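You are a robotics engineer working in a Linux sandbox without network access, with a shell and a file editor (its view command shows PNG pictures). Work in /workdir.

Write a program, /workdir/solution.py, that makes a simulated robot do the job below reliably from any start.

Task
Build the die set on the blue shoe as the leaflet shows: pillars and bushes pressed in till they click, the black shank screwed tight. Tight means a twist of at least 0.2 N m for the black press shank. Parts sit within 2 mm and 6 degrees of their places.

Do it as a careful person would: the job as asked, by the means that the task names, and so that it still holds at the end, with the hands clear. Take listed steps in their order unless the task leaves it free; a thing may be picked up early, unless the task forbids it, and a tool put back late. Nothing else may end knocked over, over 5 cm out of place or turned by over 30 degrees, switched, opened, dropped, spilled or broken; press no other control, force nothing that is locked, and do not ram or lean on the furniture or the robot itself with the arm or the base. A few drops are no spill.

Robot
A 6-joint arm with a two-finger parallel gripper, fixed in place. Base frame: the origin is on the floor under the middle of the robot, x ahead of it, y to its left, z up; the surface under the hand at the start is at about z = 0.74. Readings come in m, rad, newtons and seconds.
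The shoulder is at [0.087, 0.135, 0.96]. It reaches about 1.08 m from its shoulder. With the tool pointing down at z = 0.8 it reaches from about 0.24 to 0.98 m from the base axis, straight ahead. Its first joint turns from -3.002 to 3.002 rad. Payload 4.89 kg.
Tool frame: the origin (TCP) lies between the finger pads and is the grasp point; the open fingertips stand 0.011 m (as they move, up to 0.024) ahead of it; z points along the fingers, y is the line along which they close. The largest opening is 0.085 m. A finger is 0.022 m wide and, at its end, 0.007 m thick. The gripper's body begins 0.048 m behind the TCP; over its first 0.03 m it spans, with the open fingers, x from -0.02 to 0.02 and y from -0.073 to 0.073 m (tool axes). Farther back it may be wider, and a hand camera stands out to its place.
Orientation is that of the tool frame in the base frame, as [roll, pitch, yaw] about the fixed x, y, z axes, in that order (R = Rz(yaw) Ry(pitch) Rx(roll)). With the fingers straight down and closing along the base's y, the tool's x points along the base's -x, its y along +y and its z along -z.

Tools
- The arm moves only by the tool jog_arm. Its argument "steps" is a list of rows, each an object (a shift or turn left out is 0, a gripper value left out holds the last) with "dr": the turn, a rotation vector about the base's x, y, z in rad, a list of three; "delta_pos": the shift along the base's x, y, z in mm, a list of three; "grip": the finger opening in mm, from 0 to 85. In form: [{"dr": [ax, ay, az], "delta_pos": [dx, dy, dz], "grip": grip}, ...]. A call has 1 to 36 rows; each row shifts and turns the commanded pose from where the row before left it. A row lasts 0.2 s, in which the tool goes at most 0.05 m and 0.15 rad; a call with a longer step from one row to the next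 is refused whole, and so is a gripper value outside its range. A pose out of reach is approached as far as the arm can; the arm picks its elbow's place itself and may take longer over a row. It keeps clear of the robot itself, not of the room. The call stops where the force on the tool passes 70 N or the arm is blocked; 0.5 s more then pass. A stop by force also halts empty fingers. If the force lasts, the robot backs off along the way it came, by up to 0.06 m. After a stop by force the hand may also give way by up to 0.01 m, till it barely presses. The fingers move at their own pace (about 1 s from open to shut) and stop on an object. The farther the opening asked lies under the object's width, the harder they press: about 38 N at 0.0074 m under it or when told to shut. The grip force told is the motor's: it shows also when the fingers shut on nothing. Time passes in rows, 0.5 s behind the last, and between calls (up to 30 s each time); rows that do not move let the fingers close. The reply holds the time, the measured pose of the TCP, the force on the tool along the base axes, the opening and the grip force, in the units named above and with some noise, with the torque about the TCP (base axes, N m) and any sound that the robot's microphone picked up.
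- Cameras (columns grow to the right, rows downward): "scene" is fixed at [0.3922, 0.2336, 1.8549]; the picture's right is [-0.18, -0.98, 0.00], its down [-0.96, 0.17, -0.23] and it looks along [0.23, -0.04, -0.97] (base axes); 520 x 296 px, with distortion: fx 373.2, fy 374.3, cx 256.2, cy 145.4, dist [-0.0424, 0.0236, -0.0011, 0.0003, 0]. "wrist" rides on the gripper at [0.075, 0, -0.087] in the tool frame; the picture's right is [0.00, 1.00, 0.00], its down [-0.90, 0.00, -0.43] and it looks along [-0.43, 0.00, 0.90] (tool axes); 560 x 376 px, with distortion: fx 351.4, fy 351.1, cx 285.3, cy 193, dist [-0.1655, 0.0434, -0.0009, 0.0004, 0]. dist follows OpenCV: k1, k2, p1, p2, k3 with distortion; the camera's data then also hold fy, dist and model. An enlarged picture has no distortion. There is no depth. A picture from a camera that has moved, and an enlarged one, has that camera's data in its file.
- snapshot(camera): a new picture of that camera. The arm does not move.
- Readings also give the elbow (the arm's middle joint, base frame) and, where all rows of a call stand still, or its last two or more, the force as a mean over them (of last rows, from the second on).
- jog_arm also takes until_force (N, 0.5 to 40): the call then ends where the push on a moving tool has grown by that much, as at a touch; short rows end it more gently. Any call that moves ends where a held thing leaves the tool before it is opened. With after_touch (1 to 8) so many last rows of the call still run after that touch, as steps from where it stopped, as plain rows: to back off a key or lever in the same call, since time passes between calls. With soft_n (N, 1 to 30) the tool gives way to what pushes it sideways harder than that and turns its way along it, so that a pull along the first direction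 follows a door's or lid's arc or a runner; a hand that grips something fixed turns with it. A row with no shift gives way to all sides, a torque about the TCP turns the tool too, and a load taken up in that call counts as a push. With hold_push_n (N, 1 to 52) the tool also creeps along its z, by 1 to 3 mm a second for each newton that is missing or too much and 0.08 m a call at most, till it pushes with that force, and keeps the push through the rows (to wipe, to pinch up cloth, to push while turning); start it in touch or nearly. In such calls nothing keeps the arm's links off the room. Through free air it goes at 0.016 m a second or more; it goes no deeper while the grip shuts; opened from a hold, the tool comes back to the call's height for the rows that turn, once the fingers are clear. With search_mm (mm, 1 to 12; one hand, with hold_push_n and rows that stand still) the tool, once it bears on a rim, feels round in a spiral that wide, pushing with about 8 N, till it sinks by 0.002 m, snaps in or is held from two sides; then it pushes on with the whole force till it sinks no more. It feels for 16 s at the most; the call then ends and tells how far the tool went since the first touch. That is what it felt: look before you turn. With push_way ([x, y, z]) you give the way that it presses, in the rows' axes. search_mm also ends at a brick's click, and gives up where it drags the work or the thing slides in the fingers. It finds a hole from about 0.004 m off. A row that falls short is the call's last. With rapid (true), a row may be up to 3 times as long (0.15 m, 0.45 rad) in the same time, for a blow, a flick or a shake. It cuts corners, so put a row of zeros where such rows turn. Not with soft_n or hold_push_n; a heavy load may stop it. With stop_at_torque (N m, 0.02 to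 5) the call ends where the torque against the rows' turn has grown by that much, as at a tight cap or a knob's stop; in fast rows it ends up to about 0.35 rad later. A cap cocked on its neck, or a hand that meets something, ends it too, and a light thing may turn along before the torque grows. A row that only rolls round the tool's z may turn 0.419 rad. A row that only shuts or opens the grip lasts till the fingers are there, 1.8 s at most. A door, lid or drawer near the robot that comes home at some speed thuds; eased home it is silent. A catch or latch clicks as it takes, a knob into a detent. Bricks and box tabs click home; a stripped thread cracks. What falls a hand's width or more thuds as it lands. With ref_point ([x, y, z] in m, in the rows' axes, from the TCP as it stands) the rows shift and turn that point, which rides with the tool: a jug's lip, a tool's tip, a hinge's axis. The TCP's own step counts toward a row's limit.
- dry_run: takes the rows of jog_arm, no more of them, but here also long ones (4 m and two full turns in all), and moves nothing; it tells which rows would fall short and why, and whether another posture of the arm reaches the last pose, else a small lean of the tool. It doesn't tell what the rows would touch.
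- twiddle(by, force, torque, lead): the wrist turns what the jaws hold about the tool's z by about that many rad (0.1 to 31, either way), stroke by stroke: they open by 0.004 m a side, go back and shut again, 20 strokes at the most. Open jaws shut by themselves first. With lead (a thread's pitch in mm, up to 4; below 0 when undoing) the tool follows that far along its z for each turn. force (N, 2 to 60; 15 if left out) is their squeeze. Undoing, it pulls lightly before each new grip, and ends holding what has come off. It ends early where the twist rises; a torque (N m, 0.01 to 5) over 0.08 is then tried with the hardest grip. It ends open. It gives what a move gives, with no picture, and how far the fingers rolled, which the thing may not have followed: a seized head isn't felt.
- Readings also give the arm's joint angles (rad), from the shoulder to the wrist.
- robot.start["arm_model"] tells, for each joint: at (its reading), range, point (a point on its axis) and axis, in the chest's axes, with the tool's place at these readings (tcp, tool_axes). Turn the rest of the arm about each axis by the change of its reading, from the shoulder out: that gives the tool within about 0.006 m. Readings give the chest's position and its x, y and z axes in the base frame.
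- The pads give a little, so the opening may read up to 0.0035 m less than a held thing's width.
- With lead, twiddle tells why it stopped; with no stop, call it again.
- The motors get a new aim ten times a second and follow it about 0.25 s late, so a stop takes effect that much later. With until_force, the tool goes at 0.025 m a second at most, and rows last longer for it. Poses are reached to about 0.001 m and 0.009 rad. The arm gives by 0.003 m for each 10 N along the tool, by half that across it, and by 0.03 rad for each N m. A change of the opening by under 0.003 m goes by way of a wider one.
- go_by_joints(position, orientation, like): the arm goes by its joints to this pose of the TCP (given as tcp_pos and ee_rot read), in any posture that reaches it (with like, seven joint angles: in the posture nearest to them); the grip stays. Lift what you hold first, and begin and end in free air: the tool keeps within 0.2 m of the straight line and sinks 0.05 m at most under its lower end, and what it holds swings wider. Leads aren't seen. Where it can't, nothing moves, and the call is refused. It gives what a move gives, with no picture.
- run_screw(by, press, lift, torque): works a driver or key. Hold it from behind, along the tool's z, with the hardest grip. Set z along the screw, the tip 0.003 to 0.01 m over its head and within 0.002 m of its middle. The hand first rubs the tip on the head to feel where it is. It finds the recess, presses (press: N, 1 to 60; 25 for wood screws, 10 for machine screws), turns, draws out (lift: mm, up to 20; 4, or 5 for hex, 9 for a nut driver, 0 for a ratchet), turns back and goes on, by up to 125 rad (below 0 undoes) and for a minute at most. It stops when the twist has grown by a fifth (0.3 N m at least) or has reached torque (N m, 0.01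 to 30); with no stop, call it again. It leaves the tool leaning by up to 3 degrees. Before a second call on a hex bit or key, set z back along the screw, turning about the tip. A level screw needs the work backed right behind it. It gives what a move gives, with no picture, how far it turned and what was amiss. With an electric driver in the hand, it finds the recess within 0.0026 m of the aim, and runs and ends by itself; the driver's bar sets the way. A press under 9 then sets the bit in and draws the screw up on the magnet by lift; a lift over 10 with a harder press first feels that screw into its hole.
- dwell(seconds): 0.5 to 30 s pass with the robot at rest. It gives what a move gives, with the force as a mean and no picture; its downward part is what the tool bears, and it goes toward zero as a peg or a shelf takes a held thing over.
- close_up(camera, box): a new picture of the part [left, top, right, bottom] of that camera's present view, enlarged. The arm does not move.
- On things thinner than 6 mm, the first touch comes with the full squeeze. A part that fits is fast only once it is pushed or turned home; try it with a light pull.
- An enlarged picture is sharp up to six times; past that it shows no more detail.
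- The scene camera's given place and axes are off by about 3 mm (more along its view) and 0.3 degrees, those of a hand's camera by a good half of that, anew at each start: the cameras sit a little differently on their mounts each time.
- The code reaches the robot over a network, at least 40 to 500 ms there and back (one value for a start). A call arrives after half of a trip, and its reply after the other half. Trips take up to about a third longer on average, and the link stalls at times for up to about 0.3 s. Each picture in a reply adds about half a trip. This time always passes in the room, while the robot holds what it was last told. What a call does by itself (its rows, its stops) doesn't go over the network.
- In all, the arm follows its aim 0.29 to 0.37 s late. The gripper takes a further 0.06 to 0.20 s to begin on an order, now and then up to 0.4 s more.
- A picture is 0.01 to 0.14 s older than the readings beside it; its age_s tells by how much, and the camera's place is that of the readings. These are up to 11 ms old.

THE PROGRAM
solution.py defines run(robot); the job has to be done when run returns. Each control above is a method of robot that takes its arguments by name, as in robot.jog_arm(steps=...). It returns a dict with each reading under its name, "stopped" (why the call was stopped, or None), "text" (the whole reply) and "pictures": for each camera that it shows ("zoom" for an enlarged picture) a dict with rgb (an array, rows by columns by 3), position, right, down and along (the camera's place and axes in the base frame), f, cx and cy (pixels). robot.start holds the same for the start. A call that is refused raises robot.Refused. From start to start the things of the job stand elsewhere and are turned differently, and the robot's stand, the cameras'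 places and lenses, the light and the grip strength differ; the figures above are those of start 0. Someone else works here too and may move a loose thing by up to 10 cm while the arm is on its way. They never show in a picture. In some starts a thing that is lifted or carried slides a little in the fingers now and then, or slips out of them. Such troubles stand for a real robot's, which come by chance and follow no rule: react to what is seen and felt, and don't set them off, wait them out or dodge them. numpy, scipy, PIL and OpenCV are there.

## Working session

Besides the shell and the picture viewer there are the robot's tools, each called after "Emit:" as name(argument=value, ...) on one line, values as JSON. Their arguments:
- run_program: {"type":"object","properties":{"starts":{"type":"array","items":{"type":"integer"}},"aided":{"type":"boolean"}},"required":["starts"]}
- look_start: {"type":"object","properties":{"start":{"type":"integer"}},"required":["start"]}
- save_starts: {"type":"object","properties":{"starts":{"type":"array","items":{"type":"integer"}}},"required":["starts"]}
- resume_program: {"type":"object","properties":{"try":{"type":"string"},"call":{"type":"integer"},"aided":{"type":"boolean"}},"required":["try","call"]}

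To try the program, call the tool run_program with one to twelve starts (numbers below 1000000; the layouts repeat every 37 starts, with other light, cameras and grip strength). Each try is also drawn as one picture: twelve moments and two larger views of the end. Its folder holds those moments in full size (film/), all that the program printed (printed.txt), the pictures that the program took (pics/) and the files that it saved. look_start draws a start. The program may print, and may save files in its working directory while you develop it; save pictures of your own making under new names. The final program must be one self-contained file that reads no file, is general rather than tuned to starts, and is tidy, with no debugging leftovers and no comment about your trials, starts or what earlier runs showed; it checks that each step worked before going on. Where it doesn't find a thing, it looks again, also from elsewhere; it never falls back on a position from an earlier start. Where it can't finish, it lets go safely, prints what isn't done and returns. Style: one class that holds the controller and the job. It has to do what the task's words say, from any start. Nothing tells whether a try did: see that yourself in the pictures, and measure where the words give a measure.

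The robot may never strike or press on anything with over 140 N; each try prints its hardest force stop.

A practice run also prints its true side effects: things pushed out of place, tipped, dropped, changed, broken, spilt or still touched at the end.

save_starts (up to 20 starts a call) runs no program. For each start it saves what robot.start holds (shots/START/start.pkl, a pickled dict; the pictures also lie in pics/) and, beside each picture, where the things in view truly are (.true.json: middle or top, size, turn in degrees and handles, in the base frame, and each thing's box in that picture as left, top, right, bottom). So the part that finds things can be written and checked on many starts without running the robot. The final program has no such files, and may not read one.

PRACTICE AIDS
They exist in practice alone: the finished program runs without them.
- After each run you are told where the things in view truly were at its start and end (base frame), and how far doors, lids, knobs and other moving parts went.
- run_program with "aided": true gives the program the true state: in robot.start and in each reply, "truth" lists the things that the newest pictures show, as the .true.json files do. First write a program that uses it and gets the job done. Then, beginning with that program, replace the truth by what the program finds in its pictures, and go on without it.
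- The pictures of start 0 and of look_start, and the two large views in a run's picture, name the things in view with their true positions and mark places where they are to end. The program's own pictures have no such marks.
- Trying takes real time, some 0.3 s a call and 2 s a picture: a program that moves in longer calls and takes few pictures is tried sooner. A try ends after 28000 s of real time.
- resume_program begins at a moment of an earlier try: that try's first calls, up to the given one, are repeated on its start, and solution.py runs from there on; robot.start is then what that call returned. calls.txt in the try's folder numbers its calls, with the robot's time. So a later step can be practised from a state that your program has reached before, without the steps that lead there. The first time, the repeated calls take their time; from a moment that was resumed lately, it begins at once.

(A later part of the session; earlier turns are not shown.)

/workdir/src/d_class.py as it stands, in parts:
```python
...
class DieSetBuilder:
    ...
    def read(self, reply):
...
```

```bash
cd /workdir && ./lg 031_start39 210 | awk '$1>770 && $1<920'; echo; ./lg 031_start40 210 | awk '$1>620 && $1<720 || $1>1060'
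```

```text
 771.4 c90 seated spring [-0.  -0.1 -0.3 -0.   0.3 -0.9] 0.56 d050
 776.2 c91 measure spring [-0.6  0.1  0.  -0. ] 0.53 d051
 789.0 c91 gripped [718.3 410.6 790.8] [ 0.1 -0.2  0.1] [0.0, 0.0, 0.01] open 31.7 37.90 
 789.0 c91 measure spring [-0.   0.6  0.  -0. ] 0.33 d052
 789.0 c91 ref [  1.2  -2.5 -25.4] 0.33 0.58 hold [ 0.4 22.9  0.2] 
 799.7 c92 set down [720.5 379.9 743.1] [-0.5 -0.7  0.2] [-0.01, -0.01, 0.03] open 31.7 37.30 stopped in row 3: TOUCH 
 804.5 c92 measure spring [ 0.5  0.7  0.  -0. ] 0.54 d053
 817.3 c92 gripped [720.5 380.8 791.2] [-0.1  0.2  0.3] [0.03, -0.01, -0.02] open 32.0 38.20 
 817.3 c93 measure spring [ 0.   0.3  0.  -0. ] 0.37 d054
 817.3 c93 ref [  1.3  -2.6 -26.8] 0.37 0.57 hold [ 0.  23.2  1.4] 
 827.9 c93 set down [720.5 380.  743. ] [ 0.  -1.1 -0.2] [0.02, 0.0, -0.06] open 32.0 37.70 stopped in row 3: TOUCH 
 833.0 c94 measure spring [ 0.2  0.6  0.  -0. ] 0.56 d055
 843.0 c94 gripped [719.7 380.7 791.3] [ 0.2 -0.1  0.4] [0.01, 0.0, -0.01] open 32.1 37.70 
 843.0 c94 measure spring [ 0.   1.7 -0.   0. ] 0.36 d056
 843.0 c94 ref [  0.9  -2.5 -26.6] 0.36 0.56 hold [-0.3 23.2 -2.2] 
 853.5 c95 set down [719.7 379.8 743.1] [-0.6 -1.  -0.8] [0.0, 0.0, 0.03] open 32.1 37.90 stopped in row 4: TOUCH 
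 858.6 c95 measure spring [-0.1  0.7  0.  -0. ] 0.55 d057
 868.9 c96 gripped [720.1 380.8 791.1] [ 0.1 -0.   0.4] [0.02, -0.02, 0.01] open 32.0 37.80 
 868.9 c96 measure spring [-0.4  0.  -0.   0. ] 0.37 d058
 868.9 c96 ref [  1.1  -2.6 -26.1] 0.37 0.56 hold [ 0.1 23.2 -2.1] 
 871.8 c96 SETBACK the spring has slipped out of the fingers 
 877.6 c97 examine spring [719.8 379.7] rest 0.59 [715.6 380.7 764. ] 0.00 d059 d060
 881.0 c97 measure spring [ 0.  0.  0. -0.] 0.58 d061
 891.4 c98 gripped [716.3 379.6 791.6] [-0.6 -0.2  0.1] [-0.03, 0.04, -0.02] open 31.1 37.60 
 891.4 c98 measure spring [ 1.6  0.3 -0.   0. ] 0.38 d062
 891.4 c98 ref [  0.6  -2.2 -25.8] 0.38 0.56 hold [ 0.1 23.6  3.8] 
 899.0 c99 measure shoe [-0.4 -0.2 -0.   0.3] 0.74 d063
 914.3 c99 slot spring [587.8 -45.2 762. ] short 0.00 
 914.3 c99 above [588.2 -45.4 859.2] [-0.1  0.5 -0.9] [0.02, 0.03, -0.01] open 31.1 37.90 

 624.1 c69 slot top [663.4 126.1 812. ] short 0.00 
 624.1 c69 above [663.8 125.9 858.9] [ 0.6  0.1 -4.6] [0.02, 0.04, 0.03] open 49.9 37.40 
 629.3 c69   ease [664.  126.2 857.3] [0.6 0.1 0.2] -0.01 0 
 647.1 c69   ease [663.8 126.1 851.7] [0.4 0.9 0.6] 0.05 0 
 648.9 c69   ease [663.8 126.1 851.7] [0.4 0.7 0.7] 0.06 0 
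 650.7 c69   ease [663.9 126.2 851.5] [-0.2  0.6  1.3] 0.01 0 
 652.5 c69   ease [663.9 127.2 850. ] [-0.4 -1.9 -0.1] 0.14 0 
 657.2 c69 HEARD heard: pop 
 659.6 c69 pushed [663.6 126.5 811.7] [-1.2  0.5  3.4] [-0.09, 0.09, 0.02] open 49.9 37.40 
 665.1 c69 seated top [-0.1  0.1 -0.7 -0.6 -0.6  0. ] 0.80 d063
 666.9 c69 measure shoe [-0.2  0.3 -0.   0.8] 0.78 d064
 682.5 c69 pressed -0.6 [729.4 124.1 863.6] [-3.8 -0.1 16. ] [0.02, 0.1, 0.01] open 19.3 0.50 
 685.3 c70 seated bush [ 0.2  0.3 -0.6 -0.  -0.3 -0.1] 0.70 d065
 686.9 c70 measure shoe [-0.1  0.3 -0.   0.7] 0.77 d066
 694.2 c70 HEARD heard: snap 
 699.0 c70 pressed -0.4 [598.4 128.6 863.8] [-3.9  0.3 16.8] [-0.06, 0.07, -0.05] open 19.3 0.50 
 701.8 c70 seated bush [ 0.3  0.2 -0.6  0.   0.3  0. ] 0.70 d067
 703.5 c71 measure shoe [ 0.2  0.4 -0.   0.8] 0.77 d068
 714.6 c71 pressed 0.2 [730.  123.7 880.2] [-3.8 -0.4 16.6] [0.12, 0.08, 0.03] open 6.0 0.00 
 717.4 c71 seated pillar [ 0.1  0.4 -0.5  0.   1.1 -2.1] 0.68 d069
1078.5 c97 twist 1.20 [ 3.  3.  4.  1.  2.  2.  1.  2.  4.  4.  2.  4.  4.  5.  5.  2. 34. 31.] [-0.4  0.1 -2.4] 0 
1090.3 c97 flange [663.5 126.  852.7] [-0.3 -2.1  0.1] [-0.08, 0.0, 0.0] open 43.7 37.00 
1091.3 c97 HEARD heard: pop, pop 
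1092.3 c97 twist 0.08 [72. 75.] [0.2 0.8 0.7] 1 
1096.7 c98 seated shank [ 0.3  0.6 -1.1  0.  -1.8  3.4] 0.63 d089
1098.3 c98 measure shoe [-0.1  0.2 -0.  -4.8] 0.65 d090
1108.9 c98 HEARD heard: snap 
1113.8 c98 pressed -0.3 [730.4 125.7 863.9] [-3.8 -0.1 16.5] [-0.02, 0.11, -0.02] open 19.7 1.60 
1116.5 c99 seated bush [ 0.3  0.3 -0.6  0.   0.1 -0.2] 0.68 d091
1118.5 c99 measure shoe [ 0.1  0.5 -0.  -0.4] 0.73 d092
1126.2 c99 HEARD heard: snap 
1131.0 c99 pressed -0.2 [598.4 126.9 864. ] [-3.8 -0.3 16.6] [0.07, 0.17, 0.05] open 19.4 0.90 
1133.8 c100 seated bush [ 0.6  0.8 -0.3 -0.   0.3 -0.8] 0.70 d093
1135.5 c100 measure shoe [ 0.2  0.4 -0.  -1.1] 0.73 d094
1147.5 c100 pressed 0.2 [730.  126.2 880.2] [-2.8  0.5 16.6] [-0.06, 0.04, -0.03] open 6.0 0.00 
1150.3 c100 seated pillar [ 0.2  0.5 -0.   0.   1.8 -2.7] 0.70 d095
1152.6 c101 measure shoe [-0.   0.4 -0.  -2.2] 0.68 d096
1163.5 c101 pressed 0.2 [597.2 129.4 880.2] [-3.9  0.4 16.6] [-0.12, 0.15, -0.05] open 6.0 0.70 
1166.3 c101 seated pillar [ 0.3  0.1 -0.6 -0.   1.4  0.2] 0.75 d097
```

```bash
cd /workdir && grep -h -A1 "measure spring" runs/031*/log.txt | grep " ref " | cut -c1-90; awk '$0 ~ / 6[2-6][0-9]\.[0-9]* /' runs/031_start40/calls.txt | cut -c1-220 | head -40; head -3 runs/031_start40/calls.txt | cut -c1-200
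```

```text
 493.8 c80 ref [  1.6  -1.9 -29.9] 0.40 0.48 hold [-0.3 23.3 -3.7] 
 543.2 c83 ref [  0.6  -2.1 -37.2] 0.30 0.41 hold [  4.1  23.1 300.8] 
 731.4 c88 ref [ -0.2  -0.6 -50. ] 0.39 0.56 hold [ 0.  22.9 -3.2] 
 789.0 c91 ref [  1.2  -2.5 -25.4] 0.33 0.58 hold [ 0.4 22.9  0.2] 
 817.3 c93 ref [  1.3  -2.6 -26.8] 0.37 0.57 hold [ 0.  23.2  1.4] 
 843.0 c94 ref [  0.9  -2.5 -26.6] 0.36 0.56 hold [-0.3 23.2 -2.2] 
 868.9 c96 ref [  1.1  -2.6 -26.1] 0.37 0.56 hold [ 0.1 23.2 -2.1] 
 891.4 c98 ref [  0.6  -2.2 -25.8] 0.38 0.56 hold [ 0.1 23.6  3.8] 
 429.4 c57 ref [-2.1  3.6 15.6] 0.42 0.49 hold [-1.2 23.1 -0.6] 
 476.9 c61 ref [ -0.2  -1.6 -56.8] 0.42 0.57 hold [-0.2 22.7  1.7] 
 397.4 c54 ref [  0.1  -0.6 -57.7] 0.41 0.58 hold [-1.1 23.8 -0.7] 
 449.1 c58 ref [  1.2  -2.6 -27.3] 0.40 0.54 hold [ 0.5 23.3 -0.3] 
 382.6 c44 ref [  0.1  -0.9 -61. ] 0.40 0.58 hold [-0.8 23.3 -2.6] 
 426.2 c47 ref [ -0.2  -1.3 -60. ] 0.33 0.53 hold [ 0.4 23.3 -4.1] 
 781.5 c197 ref [ -0.3  -0.5 -56. ] 0.35 0.47 hold [-0.1 24.2  4.5] 
 823.9 c201 ref [  0.5  -0.9 -19.7] 0.36 0.46 hold [ 1.5 23.5 98.7] 
 377.5 c46 ref [-1.7  2.7 25.8] 0.33 0.43 hold [ 1.  22.4 99.4] 
 416.2 c50 ref [  1.3  -2.8 -34.4] 0.35 0.53 hold [ 1.5 23.2 98.1] 
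 486.9 c48 ref [ -0.3  -1.2 -50.5] 0.35 0.54 hold [ 0.3 22.5  0.6] 
 536.1 c51 ref [  0.   -1.  -50.7] 0.38 0.52 hold [ 0.1 22.9 -0.2] 
 537.9 c55 ref [-1.9  3.3 18. ] 0.42 0.45 hold [ 0.1 23.2  2.1] 
 586.5 c58 ref [  1.2  -2.7 -24.8] 0.31 0.57 hold [-0.  23.3  1.8] 
 614.7 c60 ref [ -0.2  -1.2 -55.3] 0.31 0.55 hold [ 0.4 23.2  4.1] 
 506.4 c48 ref [-2.2  3.3 12.6] 0.35 0.46 hold [ 0.7 23.   6.2] 
 549.9 c51 ref [ -0.9   0.1 -56.2] 0.37 0.54 hold [-0.7 23.2 -3.7] 
 467.2 c56 ref [ -0.7  -0.3 -54.5] 0.35 0.48 hold [-0.2 22.9  2. ] 
 517.3 c59 ref [ -0.1  -1.1 -27.8] 0.33 0.44 hold [  6.4  23.7 397.4] 
 395.7 c47 ref [ -0.5  -0.6 -52.7] 0.40 0.53 hold [-0.7 23.1 -4.3] 
 433.9 c51 ref [ -0.5  -0.  -53.4] 0.38 0.54 hold [-0.4 22.2  2.4] 
455 620.1 s jog_arm
456 621.1 s jog_arm
457 622.1 s jog_arm
458 623.1 s jog_arm
459 624.1 s jog_arm
460 625.7 s jog_arm
461 627.5 s jog_arm
462 629.3 s jog_arm
463 631.0 s jog_arm
464 632.9 s jog_arm
465 634.6 s jog_arm
466 636.4 s jog_arm
467 638.2 s jog_arm
468 640.0 s jog_arm
469 641.8 s jog_arm
470 643.5 s jog_arm
471 645.3 s jog_arm
472 647.1 s jog_arm
473 648.9 s jog_arm
474 650.7 s jog_arm
475 652.5 s jog_arm
476 654.3 s jog_arm
477 657.2 s jog_arm
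478 659.6 s jog_arm
479 659.7 s snapshot
480 662.5 s jog_arm
481 664.0 s jog_arm
482 665.1 s jog_arm
483 665.3 s close_up
484 666.9 s jog_arm
485 667.0 s close_up
486 669.6 s jog_arm
1 4.6 s jog_arm
2 4.7 s snapshot
3 7.1 s jog_arm
```

```bash
cd /workdir && for d in runs/031*; do echo == $d; awk '/slot top/{f=1} f&&/ease|pushed|above/{print} /seated top/{f=0}' $d/log.txt | tail -4 | cut -c1-130; done; grep -l "soft_n" old/*.py src/*.py /tmp/*.py 2>/dev/null
```

```text
== runs/031_start38
 731.1 c91   ease [863.4 -61.2 852. ] [-0.2 -0.4  0.8] 0.03 0 
 733.0 c91   ease [863.4 -61.2 851.8] [-0.4 -0.2  1.2] 0.03 0 
 734.8 c91   ease [863.1 -60.7 850.4] [-0.5 -0.4 -0. ] 0.04 0 
 742.1 c91 pushed [863.3 -60.7 811.7] [-4.2 -2.   3.3] [0.04, 0.07, -0.05] open 50.1 19.70 
== runs/031_start39
1115.7 c105   ease [652.7 -55.7 851.6] [ 0.5 -1.   2.4] 0.08 0 
1117.7 c105   ease [652.5 -56.  851. ] [ 0.3 -0.7  0. ] -0.02 0 
1119.8 c105   ease [653.  -56.6 850.6] [-0.2  2.5  0.6] -0.11 0 
1127.9 c105 pushed [652.5 -56.3 811.8] [-1.1  0.3  3.2] [0.12, -0.03, 0.02] open 49.9 38.40 
== runs/031_start40
 648.9 c69   ease [663.8 126.1 851.7] [0.4 0.7 0.7] 0.06 0 
 650.7 c69   ease [663.9 126.2 851.5] [-0.2  0.6  1.3] 0.01 0 
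 652.5 c69   ease [663.9 127.2 850. ] [-0.4 -1.9 -0.1] 0.14 0 
 659.6 c69 pushed [663.6 126.5 811.7] [-1.2  0.5  3.4] [-0.09, 0.09, 0.02] open 49.9 37.40 
== runs/031_start41
 638.4 c66   ease [615.5 -81.1 851.8] [ 0.5 -0.   1.2] 0.03 0 
 643.5 c66   ease [615.9 -80.7 850. ] [-0.9 -1.9  0.5] 0.01 0 
 649.5 c66 pushed [615.7 -80.8 818.3] [ 0.9 -3.7 -3.1] [-0.12, -0.05, 0.0] open 49.9 35.20 
 653.2 c66 pushed [615.8 -80.9 811.7] [-0.6 -3.8  3.2] [0.03, 0.0, -0.01] open 49.9 34.80 
== runs/031_start43
 649.5 c57   ease [582.2  64.3 850.5] [-0.8 -2.2  2. ] -0.05 0 
 651.2 c57   ease [582.2  64.3 850.5] [-0.7 -2.2  1.6] -0.04 0 
 652.9 c57   ease [581.9  64.2 850.3] [ 1.8 -1.2  0.8] -0.07 0 
 660.0 c57 pushed [582.3  63.6 811.5] [-1.6  0.2  3.8] [-0.02, 0.05, -0.02] open 50.1 38.40 
== runs/031_start44
 980.7 c208   ease [743.9  39.3 851.4] [ 0.2 -1.4  3.7] -0.03 0 
 982.4 c208   ease [743.9  39.2 851.4] [ 0.  -0.9  1.9] -0.05 0 
 984.1 c208   ease [743.9  38.8 850.6] [0.9 0.3 0.4] 0.00 0 
 991.4 c208 pushed [743.7  38.7 811.3] [-1.6  0.   3.5] [0.03, 0.0, -0.03] open 50.2 29.90 
== runs/031_start46
 561.8 c58   ease [665.6 105.2 852. ] [1.9 0.5 1.6] -0.09 0 
 563.4 c58   ease [666.5 105.1 851.4] [-1.2  1.6  0.3] 0.09 0 
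 565.1 c58   ease [666.4 105.2 850.9] [-0.6  0.7  0.2] 0.02 0 
 572.1 c58 pushed [666.3 105.6 811.7] [-1.3  0.1  3.4] [0.0, 0.12, -0.01] open 50.1 20.90 
== runs/031_start47
 749.5 c60   ease [660.4  35.9 851. ] [-0.7 -0.5  2.3] 0.04 0 
 751.4 c60   ease [660.4  36.2 850.5] [-1.1 -0.4  0.2] 0.03 0 
 753.3 c60   ease [660.1  36.5 850.2] [ 0.4 -2.1  0.8] 0.02 0 
 760.9 c60 pushed [659.8  36.3 811.7] [3.4 0.2 3.1] [-0.01, 0.06, 0.25] open 49.8 23.60 
== runs/031_start48
 809.0 c67 above [676.9 -54.9 858.5] [ 0.   0.2 -4.6] [0.02, 0.02, -0.01] open 50.0 25.10 
 845.0 c67 pushed [676.7 -55.6 811.6] [-0.9  0.6  3.1] [0.17, 0.16, 0.01] open 50.0 25.30 
== runs/031_start51
 728.0 c58   ease [683.7 -80.9 851. ] [0.8 0.4 1.8] -0.07 0 
 729.8 c58   ease [683.6 -80.9 851. ] [0.8 0.2 0.2] -0.08 0 
 731.7 c58   ease [684.3 -81.3 850.3] [-1.8  0.5  0.1] -0.06 0 
 739.2 c58 pushed [684.  -81.  811.9] [-1.1  0.6  3.3] [-0.06, -0.19, 0.03] open 49.8 30.00 
== runs/031_start53
 725.4 c68 above [684.5  45.2 858.8] [ 0.1  0.6 -4.5] [0.01, 0.01, 0.0] open 49.9 26.40 
 751.9 c68   ease [684.6  44.9 852. ] [ 0.2 -0.2  1.3] -0.07 0 
 753.8 c68   ease [684.5  45.5 850.9] [ 0.8 -1.  -0.2] 0.03 0 
 765.2 c68 pushed [684.5  45.2 811.8] [-1.   0.1  3.1] [0.11, -0.05, 0.08] open 49.9 26.50 
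== runs/031_start56
 657.6 c72   ease [650.8 -24.7 852. ] [-0.1  1.   3.5] 0.04 0 
 659.3 c72   ease [650.4 -24.5 850.8] [1.4 0.4 0.4] 0.06 0 
 662.6 c72   ease [650.8 -24.  850.1] [-0.5 -1.  -0.2] 0.01 0 
 669.4 c72 pushed [651.  -24.5 811.8] [-1.3  0.5  3.1] [0.08, 0.14, -0.02] open 49.9 27.70 
```

```bash
cd /workdir && cat > solution.py <<'EOF'
import numpy as np, re
def show(tag, r):
    print(tag, np.round(np.array(r['tcp_pos'])*1000,1), np.round(np.array(r['ee_rot'])*1000).astype(int), r.get('mean force', r['force']), r['moment'], re.findall('heard:.*', r['text']), r['stopped'])
def run(robot):
    show('start', robot.start)
    for k in range(19):
        r = robot.jog_arm(steps=[{'delta_pos':[0,0,-2]}]+[{'delta_pos':[0,0,0]}]*3)
        show(k, r)
EOF
```

```text
(no output)
```

Emit:
resume_program(try="031_start40", call=476, aided=true)

```text
start 40: the program ran to its end; ended at 685 s after 19 calls; force stops 0; side effects: top shoe is still touched; picture: runs/032_start40/film.png
truly, at the start (base frame, m): blue die shoe middle [0.665, 0.127, 0.751], turned 179.0 degrees; black die plate middle [0.828, 0.503, 0.747], turned -97.0 degrees; brass stripper plate middle [0.716, 0.513, 0.746], turned -96.0 degrees; aluminium top shoe middle [0.659, 0.01, 0.749], turned 166.0 degrees; round die insert middle [0.779, -0.29, 0.747], turned -4.0 degrees; green die spring middle [0.653, 0.28, 0.765], turned 43.0 degrees; headed punch middle [0.734, 0.221, 0.765], turned 56.0 degrees; round die insert middle [0.592, -0.079, 0.747], turned -138.0 degrees; green die spring middle [0.564, 0.336, 0.765], turned -60.0 degrees; headed punch middle [0.781, 0.031, 0.765], turned 84.0 degrees; guide pillar middle [0.916, 0.268, 0.806], turned -96.0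 degrees; guide pillar middle [0.911, 0.222, 0.806], turned -96.0 degrees; bronze guide bush middle [0.874, -0.003, 0.753], turned 37.0 degrees; bronze guide bush middle [0.975, -0.099, 0.753], turned -75.0 degrees; black press shank middle [0.847, -0.106, 0.758], turned 85.0 degrees; short beech block middle [0.743, -0.146, 0.754], turned -106.0 degrees
truly, at the end (base frame, m): blue die shoe middle [0.664, 0.127, 0.751], turned 179.0 degrees; black die plate middle [0.664, 0.126, 0.769], turned 179.0 degrees; brass stripper plate middle [0.663, 0.125, 0.782], turned 179.0 degrees; aluminium top shoe middle [0.664, 0.127, 0.822], turned 179.0 degrees; green die spring middle [0.598, 0.127, 0.787], turned 41.0 degrees; headed punch middle [0.734, 0.221, 0.765], turned 56.0 degrees; green die spring middle [0.73, 0.125, 0.787], turned -61.0 degrees; headed punch middle [0.781, 0.031, 0.765], turned 84.0 degrees; guide pillar middle [0.598, 0.128, 0.8], turned -96.0 degrees; guide pillar middle [0.73, 0.126, 0.8], turned -97.0 degrees; bronze guide bush middle [0.73, 0.126, 0.828], turned 52.0 degrees; bronze guide bush middle [0.598, 0.128, 0.828], turned -15.0 degrees; black press shank middle [0.847, -0.106, 0.758], turned 85.0 degrees; drilled beech block middle [0.909, 0.2, 0.754], turned -95.0 degrees; short beech block middle [0.743, -0.146, 0.754], turned -106.0 degrees; leaflet middle [1.081, 0.178, 0.873], turned -87.0 degrees
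start [664.2 126.7 873.7] [-3141    -7  3126] [-0.1, -1.56, -4.09] [-0.03, 0.05, 0.08] [] None
0 [664.2 126.6 872.4] [-3142    -5  3124] [-0.2, -0.96, -4.67] [-0.04, 0.04, 0.04] [] None
1 [664.2 126.6 869.6] [-3142    -5  3124] [0.03, -0.22, -4.59] [-0.01, 0.0, 0.03] [] None
2 [664.1 126.9 867.8] [-3138    -2  3129] [-0.34, -1.73, -4.01] [-0.03, 0.02, 0.03] [] None
3 [664.1 127.1 867.2] [-3138    -2  3129] [-0.08, -0.15, -4.79] [-0.04, -0.01, 0.01] [] None
4 [664.  127.  865.4] [-3138    -2  3129] [0.03, 0.06, -5.06] [-0.02, -0.02, 0.02] [] None
5 [664.2 127.1 863.2] [-3136    -2  3129] [-0.64, -2.76, -4.54] [-0.05, 0.05, 0.06] [] None
6 [664.3 127.3 861.1] [-3136    -2  3129] [-1.07, -3.08, -3.09] [-0.06, 0.05, 0.01] [] None
7 [663.8 127.  859.1] [-3136     0  3129] [1.1, -3.23, -3.22] [-0.02, -0.04, 0.06] [] None
8 [664.  127.1 856.2] [-3136    -2  3129] [-0.33, -3.15, -3.37] [-0.04, 0.03, -0.02] [] None
9 [664.1 126.9 853.8] [-3138    -2  3129] [-0.29, -1.11, -4.5] [-0.04, -0.01, 0.02] [] None
10 [664.2 127.  851.1] [-3138    -2  3129] [0.23, -0.36, -4.86] [-0.04, 0.0, 0.03] [] None
11 [664.2 126.8 848.7] [-3138    -2  3129] [0.14, -0.04, -4.68] [0.0, 0.04, 0.01] [] None
12 [664.2 126.9 847.1] [-3138    -2  3129] [-0.05, -0.07, -4.88] [0.03, 0.01, 0.01] [] None
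13 [664.4 126.8 845.5] [-3138    -2  3129] [-0.29, -0.36, -4.67] [0.01, 0.01, 0.03] [] None
14 [664.3 126.9 843.9] [-3138    -2  3129] [-0.02, -0.05, -4.69] [0.03, -0.01, 0.05] [] None
15 [664.1 126.9 842.3] [-3138    -2  3129] [-0.12, 0.06, -5.14] [0.0, -0.03, 0.0] [] None
16 [664.3 127.  839.6] [-3138    -2  3129] [0.05, -0.26, -4.67] [-0.02, -0.04, 0.01] [] None
17 [664.5 126.8 837.3] [-3138    -2  3129] [-0.14, 0.02, -4.74] [-0.01, 0.02, -0.02] [] None
18 [664.4 126.7 836.4] [-3138    -2  3129] [-0.14, 0.13, -4.83] [-0.02, 0.03, 0.03] [] None
```

```bash
cd /workdir && cat > solution.py <<'EOF'
import numpy as np, re
def show(tag, r):
    print(tag, np.round(np.array(r['tcp_pos'])*1000,1), np.round(np.array(r['ee_rot'])*1000).astype(int), r.get('mean force', r['force']), r['moment'], re.findall('heard:.*', r['text']), r['stopped'])
def run(robot):
    S=[{'delta_pos':[0,0,0]}]*3
    show('start', robot.start)
    for tag, step, n, opt in (('fast', 4, 9, dict(until_force=4.5)), ('slow', 1, 36, dict(until_force=4.5)), ('soft', 1, 36, dict(soft_n=1)), ('soft2', 2, 18, dict(soft_n=1.5)), ('fast', 4, 9, dict(until_force=4.5))):
        z0 = robot.jog_arm(steps=S)['tcp_pos'][2]
        r = robot.jog_arm(steps=[{'delta_pos':[0,0,-step]}]*n, **opt)
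        show(tag, r)
        dz = (z0 - r['tcp_pos'][2])*1000
        r = robot.jog_arm(steps=[{'delta_pos':[0,0,dz/30]}]*30+S)
        show(' up', r)
EOF
```

```text
(no output)
```

Emit:
resume_program(try="031_start40", call=476, aided=true)

```text
start 40: the program ran to its end; ended at 722 s after 15 calls; force stops 0; side effects: top shoe is still touched; picture: runs/033_start40/film.png
truly, at the start (base frame, m): blue die shoe middle [0.665, 0.127, 0.751], turned 179.0 degrees; black die plate middle [0.828, 0.503, 0.747], turned -97.0 degrees; brass stripper plate middle [0.716, 0.513, 0.746], turned -96.0 degrees; aluminium top shoe middle [0.659, 0.01, 0.749], turned 166.0 degrees; round die insert middle [0.779, -0.29, 0.747], turned -4.0 degrees; green die spring middle [0.653, 0.28, 0.765], turned 43.0 degrees; headed punch middle [0.734, 0.221, 0.765], turned 56.0 degrees; round die insert middle [0.592, -0.079, 0.747], turned -138.0 degrees; green die spring middle [0.564, 0.336, 0.765], turned -60.0 degrees; headed punch middle [0.781, 0.031, 0.765], turned 84.0 degrees; guide pillar middle [0.916, 0.268, 0.806], turned -96.0 degrees; guide pillar middle [0.911, 0.222, 0.806], turned -96.0 degrees; bronze guide bush middle [0.874, -0.003, 0.753], turned 37.0 degrees; bronze guide bush middle [0.975, -0.099, 0.753], turned -75.0 degrees; black press shank middle [0.847, -0.106, 0.758], turned 85.0 degrees; short beech block middle [0.743, -0.146, 0.754], turned -106.0 degrees
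truly, at the end (base frame, m): blue die shoe middle [0.664, 0.127, 0.751], turned 179.0 degrees; black die plate middle [0.664, 0.126, 0.769], turned 179.0 degrees; brass stripper plate middle [0.663, 0.125, 0.782], turned 179.0 degrees; aluminium top shoe middle [0.664, 0.127, 0.861], turned 179.0 degrees; green die spring middle [0.598, 0.127, 0.787], turned 41.0 degrees; headed punch middle [0.734, 0.221, 0.765], turned 56.0 degrees; green die spring middle [0.73, 0.125, 0.787], turned -61.0 degrees; headed punch middle [0.781, 0.031, 0.765], turned 84.0 degrees; guide pillar middle [0.598, 0.128, 0.8], turned -96.0 degrees; guide pillar middle [0.73, 0.126, 0.8], turned -97.0 degrees; bronze guide bush middle [0.73, 0.126, 0.867], turned 52.0 degrees; bronze guide bush middle [0.598, 0.128, 0.867], turned -15.0 degrees; black press shank middle [0.847, -0.106, 0.758], turned 85.0 degrees; drilled beech block middle [0.909, 0.2, 0.754], turned -95.0 degrees; short beech block middle [0.743, -0.146, 0.754], turned -106.0 degrees; leaflet middle [1.081, 0.178, 0.873], turned -87.0 degrees
start [664.2 126.7 873.7] [-3141    -7  3126] [-0.1, -1.56, -4.09] [-0.03, 0.05, 0.08] [] None
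fast [664.2 127.1 838.5] [-3137     0  3129] [0.2, -3.1, -3.1] [-0.09, 0.01, 0.08] [] None
 up [663.6 126.5 872.7] [-3140     0  3128] [0.15, -0.06, -4.87] [0.01, 0.0, 0.02] [] None
slow [663.9 126.5 836.8] [-3140     0  3128] [0.6, -0.3, -5.5] [-0.01, -0.01, 0.02] [] None
 up [663.7 126.6 875.6] [-3140     0  3128] [-0.19, 0.1, -4.95] [0.03, 0.0, 0.02] [] None
soft [663.7 126.6 840.3] [-3140     0  3128] [1.1, 0.0, -6.1] [0.0, -0.02, -0.02] [] None
 up [663.5 126.5 876.2] [-3140     0  3128] [0.07, -0.24, -4.68] [-0.01, -0.01, 0.03] [] None
soft2 [663.6 126.7 839.8] [-3140     0  3128] [-0.3, 0.5, -4.5] [-0.05, 0.0, 0.01] [] None
 up [663.9 127.6 876.5] [-3140     0  3128] [-0.06, -0.39, -4.91] [0.01, 0.04, 0.03] [] None
fast [663.9 127.  875.2] [-3140     0  3129] [0.6, -0.8, -4.3] [0.0, 0.02, 0.06] [] stopped in row 3: the force on the tool changed by as much as was asked; the commanded pose now lies on the row's line, as far along as the tool got
 up [663.9 127.  875.5] [-3140     0  3129] [-0.11, -0.48, -5.04] [-0.05, -0.01, 0.04] [] None
```

```bash
cd /workdir && cat > solution.py <<'EOF'
import numpy as np, re
def show(tag, r):
    print(tag, np.round(np.array(r['tcp_pos'])*1000,1), np.round(np.array(r['ee_rot'])*1000).astype(int), r.get('mean force', r['force']), r['moment'], re.findall('heard:.*', r['text']), (r['stopped'] or '')[:20])
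def run(robot):
    S=[{'delta_pos':[0,0,0]}]*3
    show('start', robot.start)
    r = robot.jog_arm(steps=[{'delta_pos':[0,0,-3.71]}]*11, until_force=4.5)
    show('fast', r)
    r = robot.jog_arm(steps=S*3, hold_push_n=9, push_way=[0,0,-1])
    show('push', r)
    for k in range(6):
        r = robot.jog_arm(steps=[{'delta_pos':[0,0,1]}]*30+S)
        show(' up', r)
        r = robot.jog_arm(steps=[{'delta_pos':[0,0,-3.7]}]*9, until_force=4.5)
        show('fast', r)
        r = robot.jog_arm(steps=S*3, hold_push_n=9, push_way=[0,0,-1])
        show('push', r)
EOF
```

```text
(no output)
```

Emit:
resume_program(try="031_start40", call=476, aided=true)

```text
start 40: the program ran to its end; ended at 733 s after 20 calls; force stops 0; side effects: top shoe is still touched; picture: runs/034_start40/film.png
truly, at the start (base frame, m): blue die shoe middle [0.665, 0.127, 0.751], turned 179.0 degrees; black die plate middle [0.828, 0.503, 0.747], turned -97.0 degrees; brass stripper plate middle [0.716, 0.513, 0.746], turned -96.0 degrees; aluminium top shoe middle [0.659, 0.01, 0.749], turned 166.0 degrees; round die insert middle [0.779, -0.29, 0.747], turned -4.0 degrees; green die spring middle [0.653, 0.28, 0.765], turned 43.0 degrees; headed punch middle [0.734, 0.221, 0.765], turned 56.0 degrees; round die insert middle [0.592, -0.079, 0.747], turned -138.0 degrees; green die spring middle [0.564, 0.336, 0.765], turned -60.0 degrees; headed punch middle [0.781, 0.031, 0.765], turned 84.0 degrees; guide pillar middle [0.916, 0.268, 0.806], turned -96.0 degrees; guide pillar middle [0.911, 0.222, 0.806], turned -96.0 degrees; bronze guide bush middle [0.874, -0.003, 0.753], turned 37.0 degrees; bronze guide bush middle [0.975, -0.099, 0.753], turned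 -75.0 degrees; black press shank middle [0.847, -0.106, 0.758], turned 85.0 degrees; short beech block middle [0.743, -0.146, 0.754], turned -106.0 degrees
truly, at the end (base frame, m): blue die shoe middle [0.664, 0.127, 0.751], turned 179.0 degrees; black die plate middle [0.664, 0.126, 0.769], turned 179.0 degrees; brass stripper plate middle [0.663, 0.125, 0.782], turned 179.0 degrees; aluminium top shoe middle [0.664, 0.127, 0.821], turned 179.0 degrees; green die spring middle [0.598, 0.127, 0.787], turned 41.0 degrees; headed punch middle [0.734, 0.221, 0.765], turned 56.0 degrees; green die spring middle [0.73, 0.125, 0.787], turned -61.0 degrees; headed punch middle [0.781, 0.031, 0.765], turned 84.0 degrees; guide pillar middle [0.598, 0.128, 0.8], turned -96.0 degrees; guide pillar middle [0.73, 0.126, 0.8], turned -97.0 degrees; bronze guide bush middle [0.73, 0.126, 0.827], turned 52.0 degrees; bronze guide bush middle [0.598, 0.128, 0.827], turned -15.0 degrees; black press shank middle [0.847, -0.106, 0.758], turned 85.0 degrees; drilled beech block middle [0.909, 0.2, 0.754], turned -95.0 degrees; short beech block middle [0.743, -0.146, 0.754], turned -106.0 degrees; leaflet middle [1.081, 0.178, 0.873], turned -87.0 degrees
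start [664.2 126.7 873.7] [-3141    -7  3126] [-0.1, -1.56, -4.09] [-0.03, 0.05, 0.08] [] 
fast [663.9 126.5 836.1] [-3140    -5  3127] [0.0, 0.1, -4.7] [-0.01, -0.02, -0.02] [] stopped in row 11: t
push [664.3 126.5 835.9] [-3137    -2  3128] [-2.21, 0.25, 3.96] [-0.07, 0.11, 0.01] [] 
 up [664.2 126.5 861.4] [-3140    -2  3128] [0.02, 0.02, -4.83] [0.01, 0.0, 0.03] [] 
fast [664.1 127.  835.6] [-3138    -4  3129] [0.7, -0.2, -2.7] [-0.06, 0.02, 0.05] [] stopped in row 9: th
push [664.  127.  835.6] [-3136    -2  3129] [0.48, -0.18, 3.01] [-0.07, 0.03, 0.02] [] 
 up [663.9 126.8 860.7] [-3136    -2  3129] [3.4, -3.65, -7.2] [-0.03, -0.06, 0.07] [] 
fast [663.8 126.9 853.2] [-3138    -4  3129] [0.8, -0.3, -5.7] [-0.01, -0.03, 0.01] [] stopped in row 5: th
push [664.2 127.  838.3] [-3136    -4  3129] [-0.94, -3.16, -3.53] [-0.04, 0.04, 0.05] [] 
 up [663.9 127.  868.9] [-3136    -2  3129] [-0.3, -1.97, -5.68] [-0.05, -0.05, 0.04] [] 
fast [664.3 126.9 850.5] [-3138    -2  3128] [-0.1, -2.1, -5.4] [-0.02, -0.04, 0.05] [] stopped in row 7: th
push [664.1 127.1 835.7] [-3136    -2  3129] [-0.27, -3.01, -2.89] [-0.07, -0.2, 0.04] [] 
 up [663.9 127.  863.4] [-3136    -2  3128] [0.79, -3.36, -6.41] [-0.06, 0.0, 0.06] [] 
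fast [663.9 126.9 835.7] [-3138    -2  3128] [0.9, -1.2, -6.0] [-0.02, -0.01, 0.04] [] stopped in row 9: th
push [663.9 126.8 835.6] [-3138    -2  3128] [1.32, -0.14, 3.61] [-0.03, -0.02, 0.01] [] 
 up [663.7 127.2 861.5] [-3136    -2  3128] [0.87, -2.66, -6.13] [-0.05, -0.04, 0.04] [] 
fast [663.9 127.1 860. ] [-3138    -2  3128] [0.2, -0.1, -5.3] [0.0, -0.03, 0.03] [] stopped in row 3: th
push [663.8 127.1 846.2] [-3136     0  3128] [1.2, -3.16, -3.5] [-0.07, 0.0, 0.06] [] 
 up [663.8 126.9 874.9] [-3136    -2  3128] [0.64, -2.44, -6.03] [-0.01, -0.03, 0.03] [] 
fast [663.5 126.7 842.5] [-3138    -2  3128] [1.3, -0.3, -5.5] [0.0, -0.05, 0.01] [] stopped in row 9: th
push [663.4 126.5 835.6] [-3136     2  3128] [1.97, 0.05, 1.6] [-0.09, 0.15, 0.0] []
```

```bash
cd /workdir && cat > /tmp/cyc.py <<'EOF'
import numpy as np, re
OPT, STEP = %s, %s
def run(robot):
    S=[{'delta_pos':[0,0,0]}]*3
    rng=np.random.default_rng(0)
    r=robot.start; ztop=r['tcp_pos'][2]; F=[]; pops=0
    for k in range(70):
        n=int(33/STEP)
        r = robot.jog_arm(steps=[{'delta_pos':[0,0,-STEP]}]*n, **OPT)
        F.append(np.hypot(*r['force'][:2]))
        h=re.findall('heard:.*', r['text'])
        if h: print('down',k,h,r['force'],r['moment']); pops+=h[0].count('pop')
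        dz=(ztop-r['tcp_pos'][2])*1000
        r = robot.jog_arm(steps=[{'delta_pos':[0,0,dz/16]}]*16+S, soft_n=1)
        h=re.findall('heard:.*', r['text'])
        if h: print('up',k,h,r['force'],r['moment']); pops+=h[0].count('pop')
        if pops>=2 or r['opening']<0.045: break
    print(k, 'F', np.round(np.percentile(F,(50,75,90,100)),1), r['tcp_pos'], r['ee_rot'])
EOF
python3 -c "
s=open('/tmp/cyc.py').read(); open('solution.py','w').write(s%('dict()',4))"
```

```text
(no output)
```

Emit:
resume_program(try="031_start40", call=476, aided=true)

```text
start 40: the program ran to its end; ended at 682 s after 8 calls; force stops 0; side effects: top shoe is still touched; picture: runs/035_start40/film.png
truly, at the start (base frame, m): blue die shoe middle [0.665, 0.127, 0.751], turned 179.0 degrees; black die plate middle [0.828, 0.503, 0.747], turned -97.0 degrees; brass stripper plate middle [0.716, 0.513, 0.746], turned -96.0 degrees; aluminium top shoe middle [0.659, 0.01, 0.749], turned 166.0 degrees; round die insert middle [0.779, -0.29, 0.747], turned -4.0 degrees; green die spring middle [0.653, 0.28, 0.765], turned 43.0 degrees; headed punch middle [0.734, 0.221, 0.765], turned 56.0 degrees; round die insert middle [0.592, -0.079, 0.747], turned -138.0 degrees; green die spring middle [0.564, 0.336, 0.765], turned -60.0 degrees; headed punch middle [0.781, 0.031, 0.765], turned 84.0 degrees; guide pillar middle [0.916, 0.268, 0.806], turned -96.0 degrees; guide pillar middle [0.911, 0.222, 0.806], turned -96.0 degrees; bronze guide bush middle [0.874, -0.003, 0.753], turned 37.0 degrees; bronze guide bush middle [0.975, -0.099, 0.753], turned -75.0 degrees; black press shank middle [0.847, -0.106, 0.758], turned 85.0 degrees; short beech block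 middle [0.743, -0.146, 0.754], turned -106.0 degrees
truly, at the end (base frame, m): blue die shoe middle [0.664, 0.127, 0.751], turned 179.0 degrees; black die plate middle [0.664, 0.126, 0.769], turned 179.0 degrees; brass stripper plate middle [0.663, 0.125, 0.782], turned 179.0 degrees; aluminium top shoe middle [0.664, 0.127, 0.855], turned 179.0 degrees; green die spring middle [0.598, 0.127, 0.787], turned 41.0 degrees; headed punch middle [0.734, 0.221, 0.765], turned 56.0 degrees; green die spring middle [0.73, 0.125, 0.787], turned -61.0 degrees; headed punch middle [0.781, 0.031, 0.765], turned 84.0 degrees; guide pillar middle [0.598, 0.128, 0.8], turned -96.0 degrees; guide pillar middle [0.73, 0.126, 0.8], turned -97.0 degrees; bronze guide bush middle [0.729, 0.126, 0.865], turned 51.0 degrees; bronze guide bush middle [0.597, 0.128, 0.858], turned -16.0 degrees; black press shank middle [0.847, -0.106, 0.758], turned 85.0 degrees; drilled beech block middle [0.909, 0.2, 0.754], turned -95.0 degrees; short beech block middle [0.743, -0.146, 0.754], turned -106.0 degrees; leaflet middle [1.081, 0.178, 0.873], turned -87.0 degrees
down 3 ['heard: pop, pop'] [-0.8, -2.2, -2.6] [-0.12, 0.13, 0.0]
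up 3 ['heard: snap'] [3.1, -1.9, -2.9] [-0.04, -0.01, 0.01]
3 F [2.4 2.7 3.1 3.3] [0.6627, 0.1267, 0.8703] [3.131, 0.065, 3.131]
```

```bash
cd /workdir && python3 -c "
s=open('/tmp/cyc.py').read(); open('solution.py','w').write(s%('dict(soft_n=1)',1))"
```

```text
(no output)
```

Emit:
resume_program(try="031_start40", call=476, aided=true)

```text
start 40: the program ran to its end; ended at 1493 s after 140 calls; force stops 0; side effects: top shoe is still touched; picture: runs/036_start40/film.png
truly, at the start (base frame, m): blue die shoe middle [0.665, 0.127, 0.751], turned 179.0 degrees; black die plate middle [0.828, 0.503, 0.747], turned -97.0 degrees; brass stripper plate middle [0.716, 0.513, 0.746], turned -96.0 degrees; aluminium top shoe middle [0.659, 0.01, 0.749], turned 166.0 degrees; round die insert middle [0.779, -0.29, 0.747], turned -4.0 degrees; green die spring middle [0.653, 0.28, 0.765], turned 43.0 degrees; headed punch middle [0.734, 0.221, 0.765], turned 56.0 degrees; round die insert middle [0.592, -0.079, 0.747], turned -138.0 degrees; green die spring middle [0.564, 0.336, 0.765], turned -60.0 degrees; headed punch middle [0.781, 0.031, 0.765], turned 84.0 degrees; guide pillar middle [0.916, 0.268, 0.806], turned -96.0 degrees; guide pillar middle [0.911, 0.222, 0.806], turned -96.0 degrees; bronze guide bush middle [0.874, -0.003, 0.753], turned 37.0 degrees; bronze guide bush middle [0.975, -0.099, 0.753], turned -75.0 degrees; black press shank middle [0.847, -0.106, 0.758], turned 85.0 degrees; short beech block middle [0.743, -0.146, 0.754], turned -106.0 degrees
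truly, at the end (base frame, m): blue die shoe middle [0.664, 0.127, 0.751], turned 179.0 degrees; black die plate middle [0.664, 0.126, 0.769], turned 179.0 degrees; brass stripper plate middle [0.664, 0.126, 0.782], turned 179.0 degrees; aluminium top shoe middle [0.664, 0.127, 0.859], turned 179.0 degrees; green die spring middle [0.598, 0.127, 0.787], turned 41.0 degrees; headed punch middle [0.734, 0.221, 0.765], turned 56.0 degrees; green die spring middle [0.73, 0.125, 0.787], turned -61.0 degrees; headed punch middle [0.781, 0.031, 0.765], turned 84.0 degrees; guide pillar middle [0.598, 0.128, 0.8], turned -96.0 degrees; guide pillar middle [0.73, 0.126, 0.8], turned -97.0 degrees; bronze guide bush middle [0.73, 0.125, 0.865], turned 52.0 degrees; bronze guide bush middle [0.598, 0.128, 0.864], turned -15.0 degrees; black press shank middle [0.847, -0.106, 0.758], turned 85.0 degrees; drilled beech block middle [0.909, 0.2, 0.754], turned -95.0 degrees; short beech block middle [0.743, -0.146, 0.754], turned -106.0 degrees; leaflet middle [1.081, 0.178, 0.873], turned -87.0 degrees
69 F [0.5 0.7 1.  1.3] [0.6643, 0.1268, 0.8735] [-3.14, 0.002, 3.126]
```

```bash
cd /workdir && cat > solution.py <<'EOF'
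import numpy as np, re
def show(tag, r):
    print(tag, np.round(np.array(r['tcp_pos'])*1000,1), np.round(np.array(r['ee_rot'])*1000).astype(int), r.get('mean force', r['force']), r['moment'], re.findall('heard:.*', r['text']), (r['stopped'] or '')[:30])
def run(robot):
    S=[{'delta_pos':[0,0,0]}]*3
    r=robot.start
    for k in range(10):
        d=(r['tcp_pos'][2]-0.8358)*1000+(1 if k<6 else 6)
        r = robot.jog_arm(steps=[{'delta_pos':[0,0,-d/36]}]*36, until_force=8, soft_n=1)
        show('down', r)
        r = robot.jog_arm(steps=[{'delta_pos':[0,0,1]}]*33+S, soft_n=1)
        if 'heard' in r['text']: show(' up', r)
EOF
```

```text
(no output)
```

Emit:
resume_program(try="031_start40", call=476, aided=true)

```text
start 40: the program ran to its end; ended at 790 s after 20 calls; force stops 0; side effects: top shoe is still touched; picture: runs/037_start40/film.png
truly, at the start (base frame, m): blue die shoe middle [0.665, 0.127, 0.751], turned 179.0 degrees; black die plate middle [0.828, 0.503, 0.747], turned -97.0 degrees; brass stripper plate middle [0.716, 0.513, 0.746], turned -96.0 degrees; aluminium top shoe middle [0.659, 0.01, 0.749], turned 166.0 degrees; round die insert middle [0.779, -0.29, 0.747], turned -4.0 degrees; green die spring middle [0.653, 0.28, 0.765], turned 43.0 degrees; headed punch middle [0.734, 0.221, 0.765], turned 56.0 degrees; round die insert middle [0.592, -0.079, 0.747], turned -138.0 degrees; green die spring middle [0.564, 0.336, 0.765], turned -60.0 degrees; headed punch middle [0.781, 0.031, 0.765], turned 84.0 degrees; guide pillar middle [0.916, 0.268, 0.806], turned -96.0 degrees; guide pillar middle [0.911, 0.222, 0.806], turned -96.0 degrees; bronze guide bush middle [0.874, -0.003, 0.753], turned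 37.0 degrees; bronze guide bush middle [0.975, -0.099, 0.753], turned -75.0 degrees; black press shank middle [0.847, -0.106, 0.758], turned 85.0 degrees; short beech block middle [0.743, -0.146, 0.754], turned -106.0 degrees
truly, at the end (base frame, m): blue die shoe middle [0.664, 0.127, 0.751], turned 179.0 degrees; black die plate middle [0.664, 0.126, 0.769], turned 179.0 degrees; brass stripper plate middle [0.663, 0.125, 0.782], turned 179.0 degrees; aluminium top shoe middle [0.654, 0.132, 0.898], turned 180.0 degrees; green die spring middle [0.598, 0.127, 0.787], turned 41.0 degrees; headed punch middle [0.734, 0.221, 0.765], turned 56.0 degrees; green die spring middle [0.73, 0.125, 0.787], turned -61.0 degrees; headed punch middle [0.781, 0.031, 0.765], turned 84.0 degrees; guide pillar middle [0.598, 0.128, 0.8], turned -96.0 degrees; guide pillar middle [0.73, 0.126, 0.8], turned -97.0 degrees; bronze guide bush middle [0.721, 0.132, 0.904], turned 51.0 degrees; bronze guide bush middle [0.589, 0.132, 0.906], turned -18.0 degrees; black press shank middle [0.847, -0.106, 0.758], turned 85.0 degrees; drilled beech block middle [0.909, 0.2, 0.754], turned -95.0 degrees; short beech block middle [0.743, -0.146, 0.754], turned -106.0 degrees; leaflet middle [1.081, 0.178, 0.873], turned -87.0 degrees
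down [664.1 126.9 835.9] [-3138    -2  3127] [0.0, -0.3, -0.2] [-0.07, 0.12, 0.04] [] 
 up [663.3 126.4 863.4] [3126   66 3126] [-0.71, -0.03, -4.81] [-0.01, 0.03, 0.02] ['heard: pop'] 
down [663.2 126.3 835.8] [3129   58 3126] [-1.3, 0.0, 0.4] [-0.08, 0.2, -0.01] ['heard: pop'] 
down [661.8 126.1 835.7] [3115  145 3131] [-0.4, -0.3, -0.7] [-0.07, 0.16, -0.02] [] 
down [660.8 126.  837.9] [3098  194 3124] [-0.8, 0.4, -0.4] [-0.06, 0.23, -0.19] [] 
down [659.3 126.  852.3] [3080  337 3120] [0.4, -0.1, -1.9] [0.03, 0.13, -0.06] [] stopped in row 21: the force o
down [659.3 125.7 869.5] [3082  187 3133] [1.5, -0.7, -2.7] [0.0, -0.04, -0.04] [] stopped in row 15: the force o
down [655.7 128.3 879.8] [ 3084   187 -3140] [0.5, 0.0, -1.6] [-0.01, 0.03, 0.04] [] stopped in row 15: the force o
down [655.9 128.1 879.6] [ 3084   189 -3138] [0.3, -0.6, -3.4] [-0.05, -0.13, 0.01] [] stopped in row 17: the force o
down [650.8 130.7 880.5] [3075  161 3133] [-0.7, -0.1, -1.2] [-0.02, 0.06, -0.01] [] stopped in row 17: the force o
down [651.5 130.9 880.3] [3079  159 3133] [-0.4, -1.0, -1.7] [-0.03, 0.09, 0.03] [] stopped in row 17: the force o
```

```bash
cd /workdir && cat > solution.py <<'EOF'
import numpy as np, re
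def run(robot):
    S=[{'delta_pos':[0,0,0]}]*3
    r=robot.start
    for tag in ('soft','plain'):
        F=[]
        for k in range(30):
            d=(r['tcp_pos'][2]-0.8358)*1000
            if tag=='soft':
                r = robot.jog_arm(steps=[{'delta_pos':[0,0,-(d+1)/36]}]*36, until_force=8, soft_n=1)
            else:
                r = robot.jog_arm(steps=[{'delta_pos':[0,0,-(d+3)/10]}]*10, until_force=4.5)
                if 'heard' not in r['text']: r = robot.jog_arm(steps=S*3, hold_push_n=9, push_way=[0,0,-1])
            F.append(np.hypot(*r['force'][:2]))
            if 'heard' in r['text']: print(tag, 'down', k, re.findall('heard:.*', r['text']), r['ee_rot'], r['force'])
            r = robot.jog_arm(steps=[{'delta_pos':[0,0,1]}]*3)
            r = robot.jog_arm(steps=[{'delta_pos':[0,0,(0.872-r['tcp_pos'][2])*1000/33]}]*33, soft_n=1)
            if 'heard' in r['text']: print(tag, 'up', k, re.findall('heard:.*', r['text']), r['ee_rot'], r['force'])
        print(tag, np.round(np.percentile(F,(50,75,90,100)),1), r['tcp_pos'], r['ee_rot'])
EOF
```

```text
(no output)
```

Emit:
resume_program(try="031_start40", call=476, aided=true)

```text
start 40: the program ran to its end; ended at 1533 s after 210 calls; force stops 0; side effects: top shoe is still touched; picture: runs/038_start40/film.png
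truly, at the start (base frame, m): blue die shoe middle [0.665, 0.127, 0.751], turned 179.0 degrees; black die plate middle [0.828, 0.503, 0.747], turned -97.0 degrees; brass stripper plate middle [0.716, 0.513, 0.746], turned -96.0 degrees; aluminium top shoe middle [0.659, 0.01, 0.749], turned 166.0 degrees; round die insert middle [0.779, -0.29, 0.747], turned -4.0 degrees; green die spring middle [0.653, 0.28, 0.765], turned 43.0 degrees; headed punch middle [0.734, 0.221, 0.765], turned 56.0 degrees; round die insert middle [0.592, -0.079, 0.747], turned -138.0 degrees; green die spring middle [0.564, 0.336, 0.765], turned -60.0 degrees; headed punch middle [0.781, 0.031, 0.765], turned 84.0 degrees; guide pillar middle [0.916, 0.268, 0.806], turned -96.0 degrees; guide pillar middle [0.911, 0.222, 0.806], turned -96.0 degrees; bronze guide bush middle [0.874, -0.003, 0.753], turned 37.0 degrees; bronze guide bush middle [0.975, -0.099, 0.753], turned -75.0 degrees; black press shank middle [0.847, -0.106, 0.758], turned 85.0 degrees; short beech block middle [0.743, -0.146, 0.754], turned -106.0 degrees
truly, at the end (base frame, m): blue die shoe middle [0.664, 0.127, 0.751], turned 179.0 degrees; black die plate middle [0.664, 0.127, 0.769], turned 179.0 degrees; brass stripper plate middle [0.663, 0.126, 0.782], turned 179.0 degrees; aluminium top shoe middle [0.664, 0.129, 0.846], turned 178.0 degrees; green die spring middle [0.598, 0.128, 0.787], turned 41.0 degrees; headed punch middle [0.734, 0.221, 0.765], turned 56.0 degrees; green die spring middle [0.73, 0.125, 0.787], turned -62.0 degrees; headed punch middle [0.781, 0.031, 0.765], turned 84.0 degrees; guide pillar middle [0.598, 0.128, 0.8], turned -96.0 degrees; guide pillar middle [0.73, 0.126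, 0.8], turned -97.0 degrees; bronze guide bush middle [0.73, 0.126, 0.85], turned 49.0 degrees; bronze guide bush middle [0.599, 0.134, 0.867], turned -21.0 degrees; black press shank middle [0.847, -0.106, 0.758], turned 85.0 degrees; drilled beech block middle [0.909, 0.2, 0.754], turned -95.0 degrees; short beech block middle [0.743, -0.146, 0.754], turned -106.0 degrees; leaflet middle [1.081, 0.178, 0.873], turned -87.0 degrees
soft down 1 ['heard: pop'] [-3.133, -0.016, 3.126] [5.2, -3.1, -2.4]
soft up 1 ['heard: pop'] [-3.135, 0.002, 3.128] [9.7, -1.3, -10.0]
soft [0.9 2.3 4.6 6.8] [0.6631, 0.1269, 0.8711] [-3.133, 0.016, 3.126]
plain [5.6 6.5 7.3 9.3] [0.6631, 0.1294, 0.8614] [-3.114, 0.038, 3.098]
```

```bash
cd /workdir && cat > solution.py <<'EOF'
import numpy as np, re
def run(robot):
    S=[{'delta_pos':[0,0,0]}]*3
    r=robot.start
    def go(tag, steps, **o):
        nonlocal r
        r = robot.jog_arm(steps=steps, **o)
        if 'heard' in r['text']: print(tag, k, re.findall('heard:.*', r['text']), r['ee_rot'], r['force'])
    for tag in ('soft','plain'):
        F=[]
        for k in range(25):
            d=(r['tcp_pos'][2]-0.8358)*1000
            if tag=='soft':
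                go('soft down', [{'delta_pos':[0,0,-(d-3)/36]}]*36, until_force=8, soft_n=1)
                go('land', [{'delta_pos':[0,0,-1]}]*5, until_force=3)
            else:
                go('plain down', [{'delta_pos':[0,0,-(d+3)/10]}]*10, until_force=4.5)
                go('push', S*3, hold_push_n=9, push_way=[0,0,-1])
            F.append(np.hypot(*r['force'][:2]))
            go('unload', [{'delta_pos':[0,0,1]}]*8+S)
            go('up', [{'delta_pos':[0,0,(0.872-r['tcp_pos'][2])*1000/33]}]*33, soft_n=1)
        print(tag, np.round(np.percentile(F,(50,75,90,100)),1), r['tcp_pos'], r['ee_rot'])
EOF
```

```text
(no output)
```

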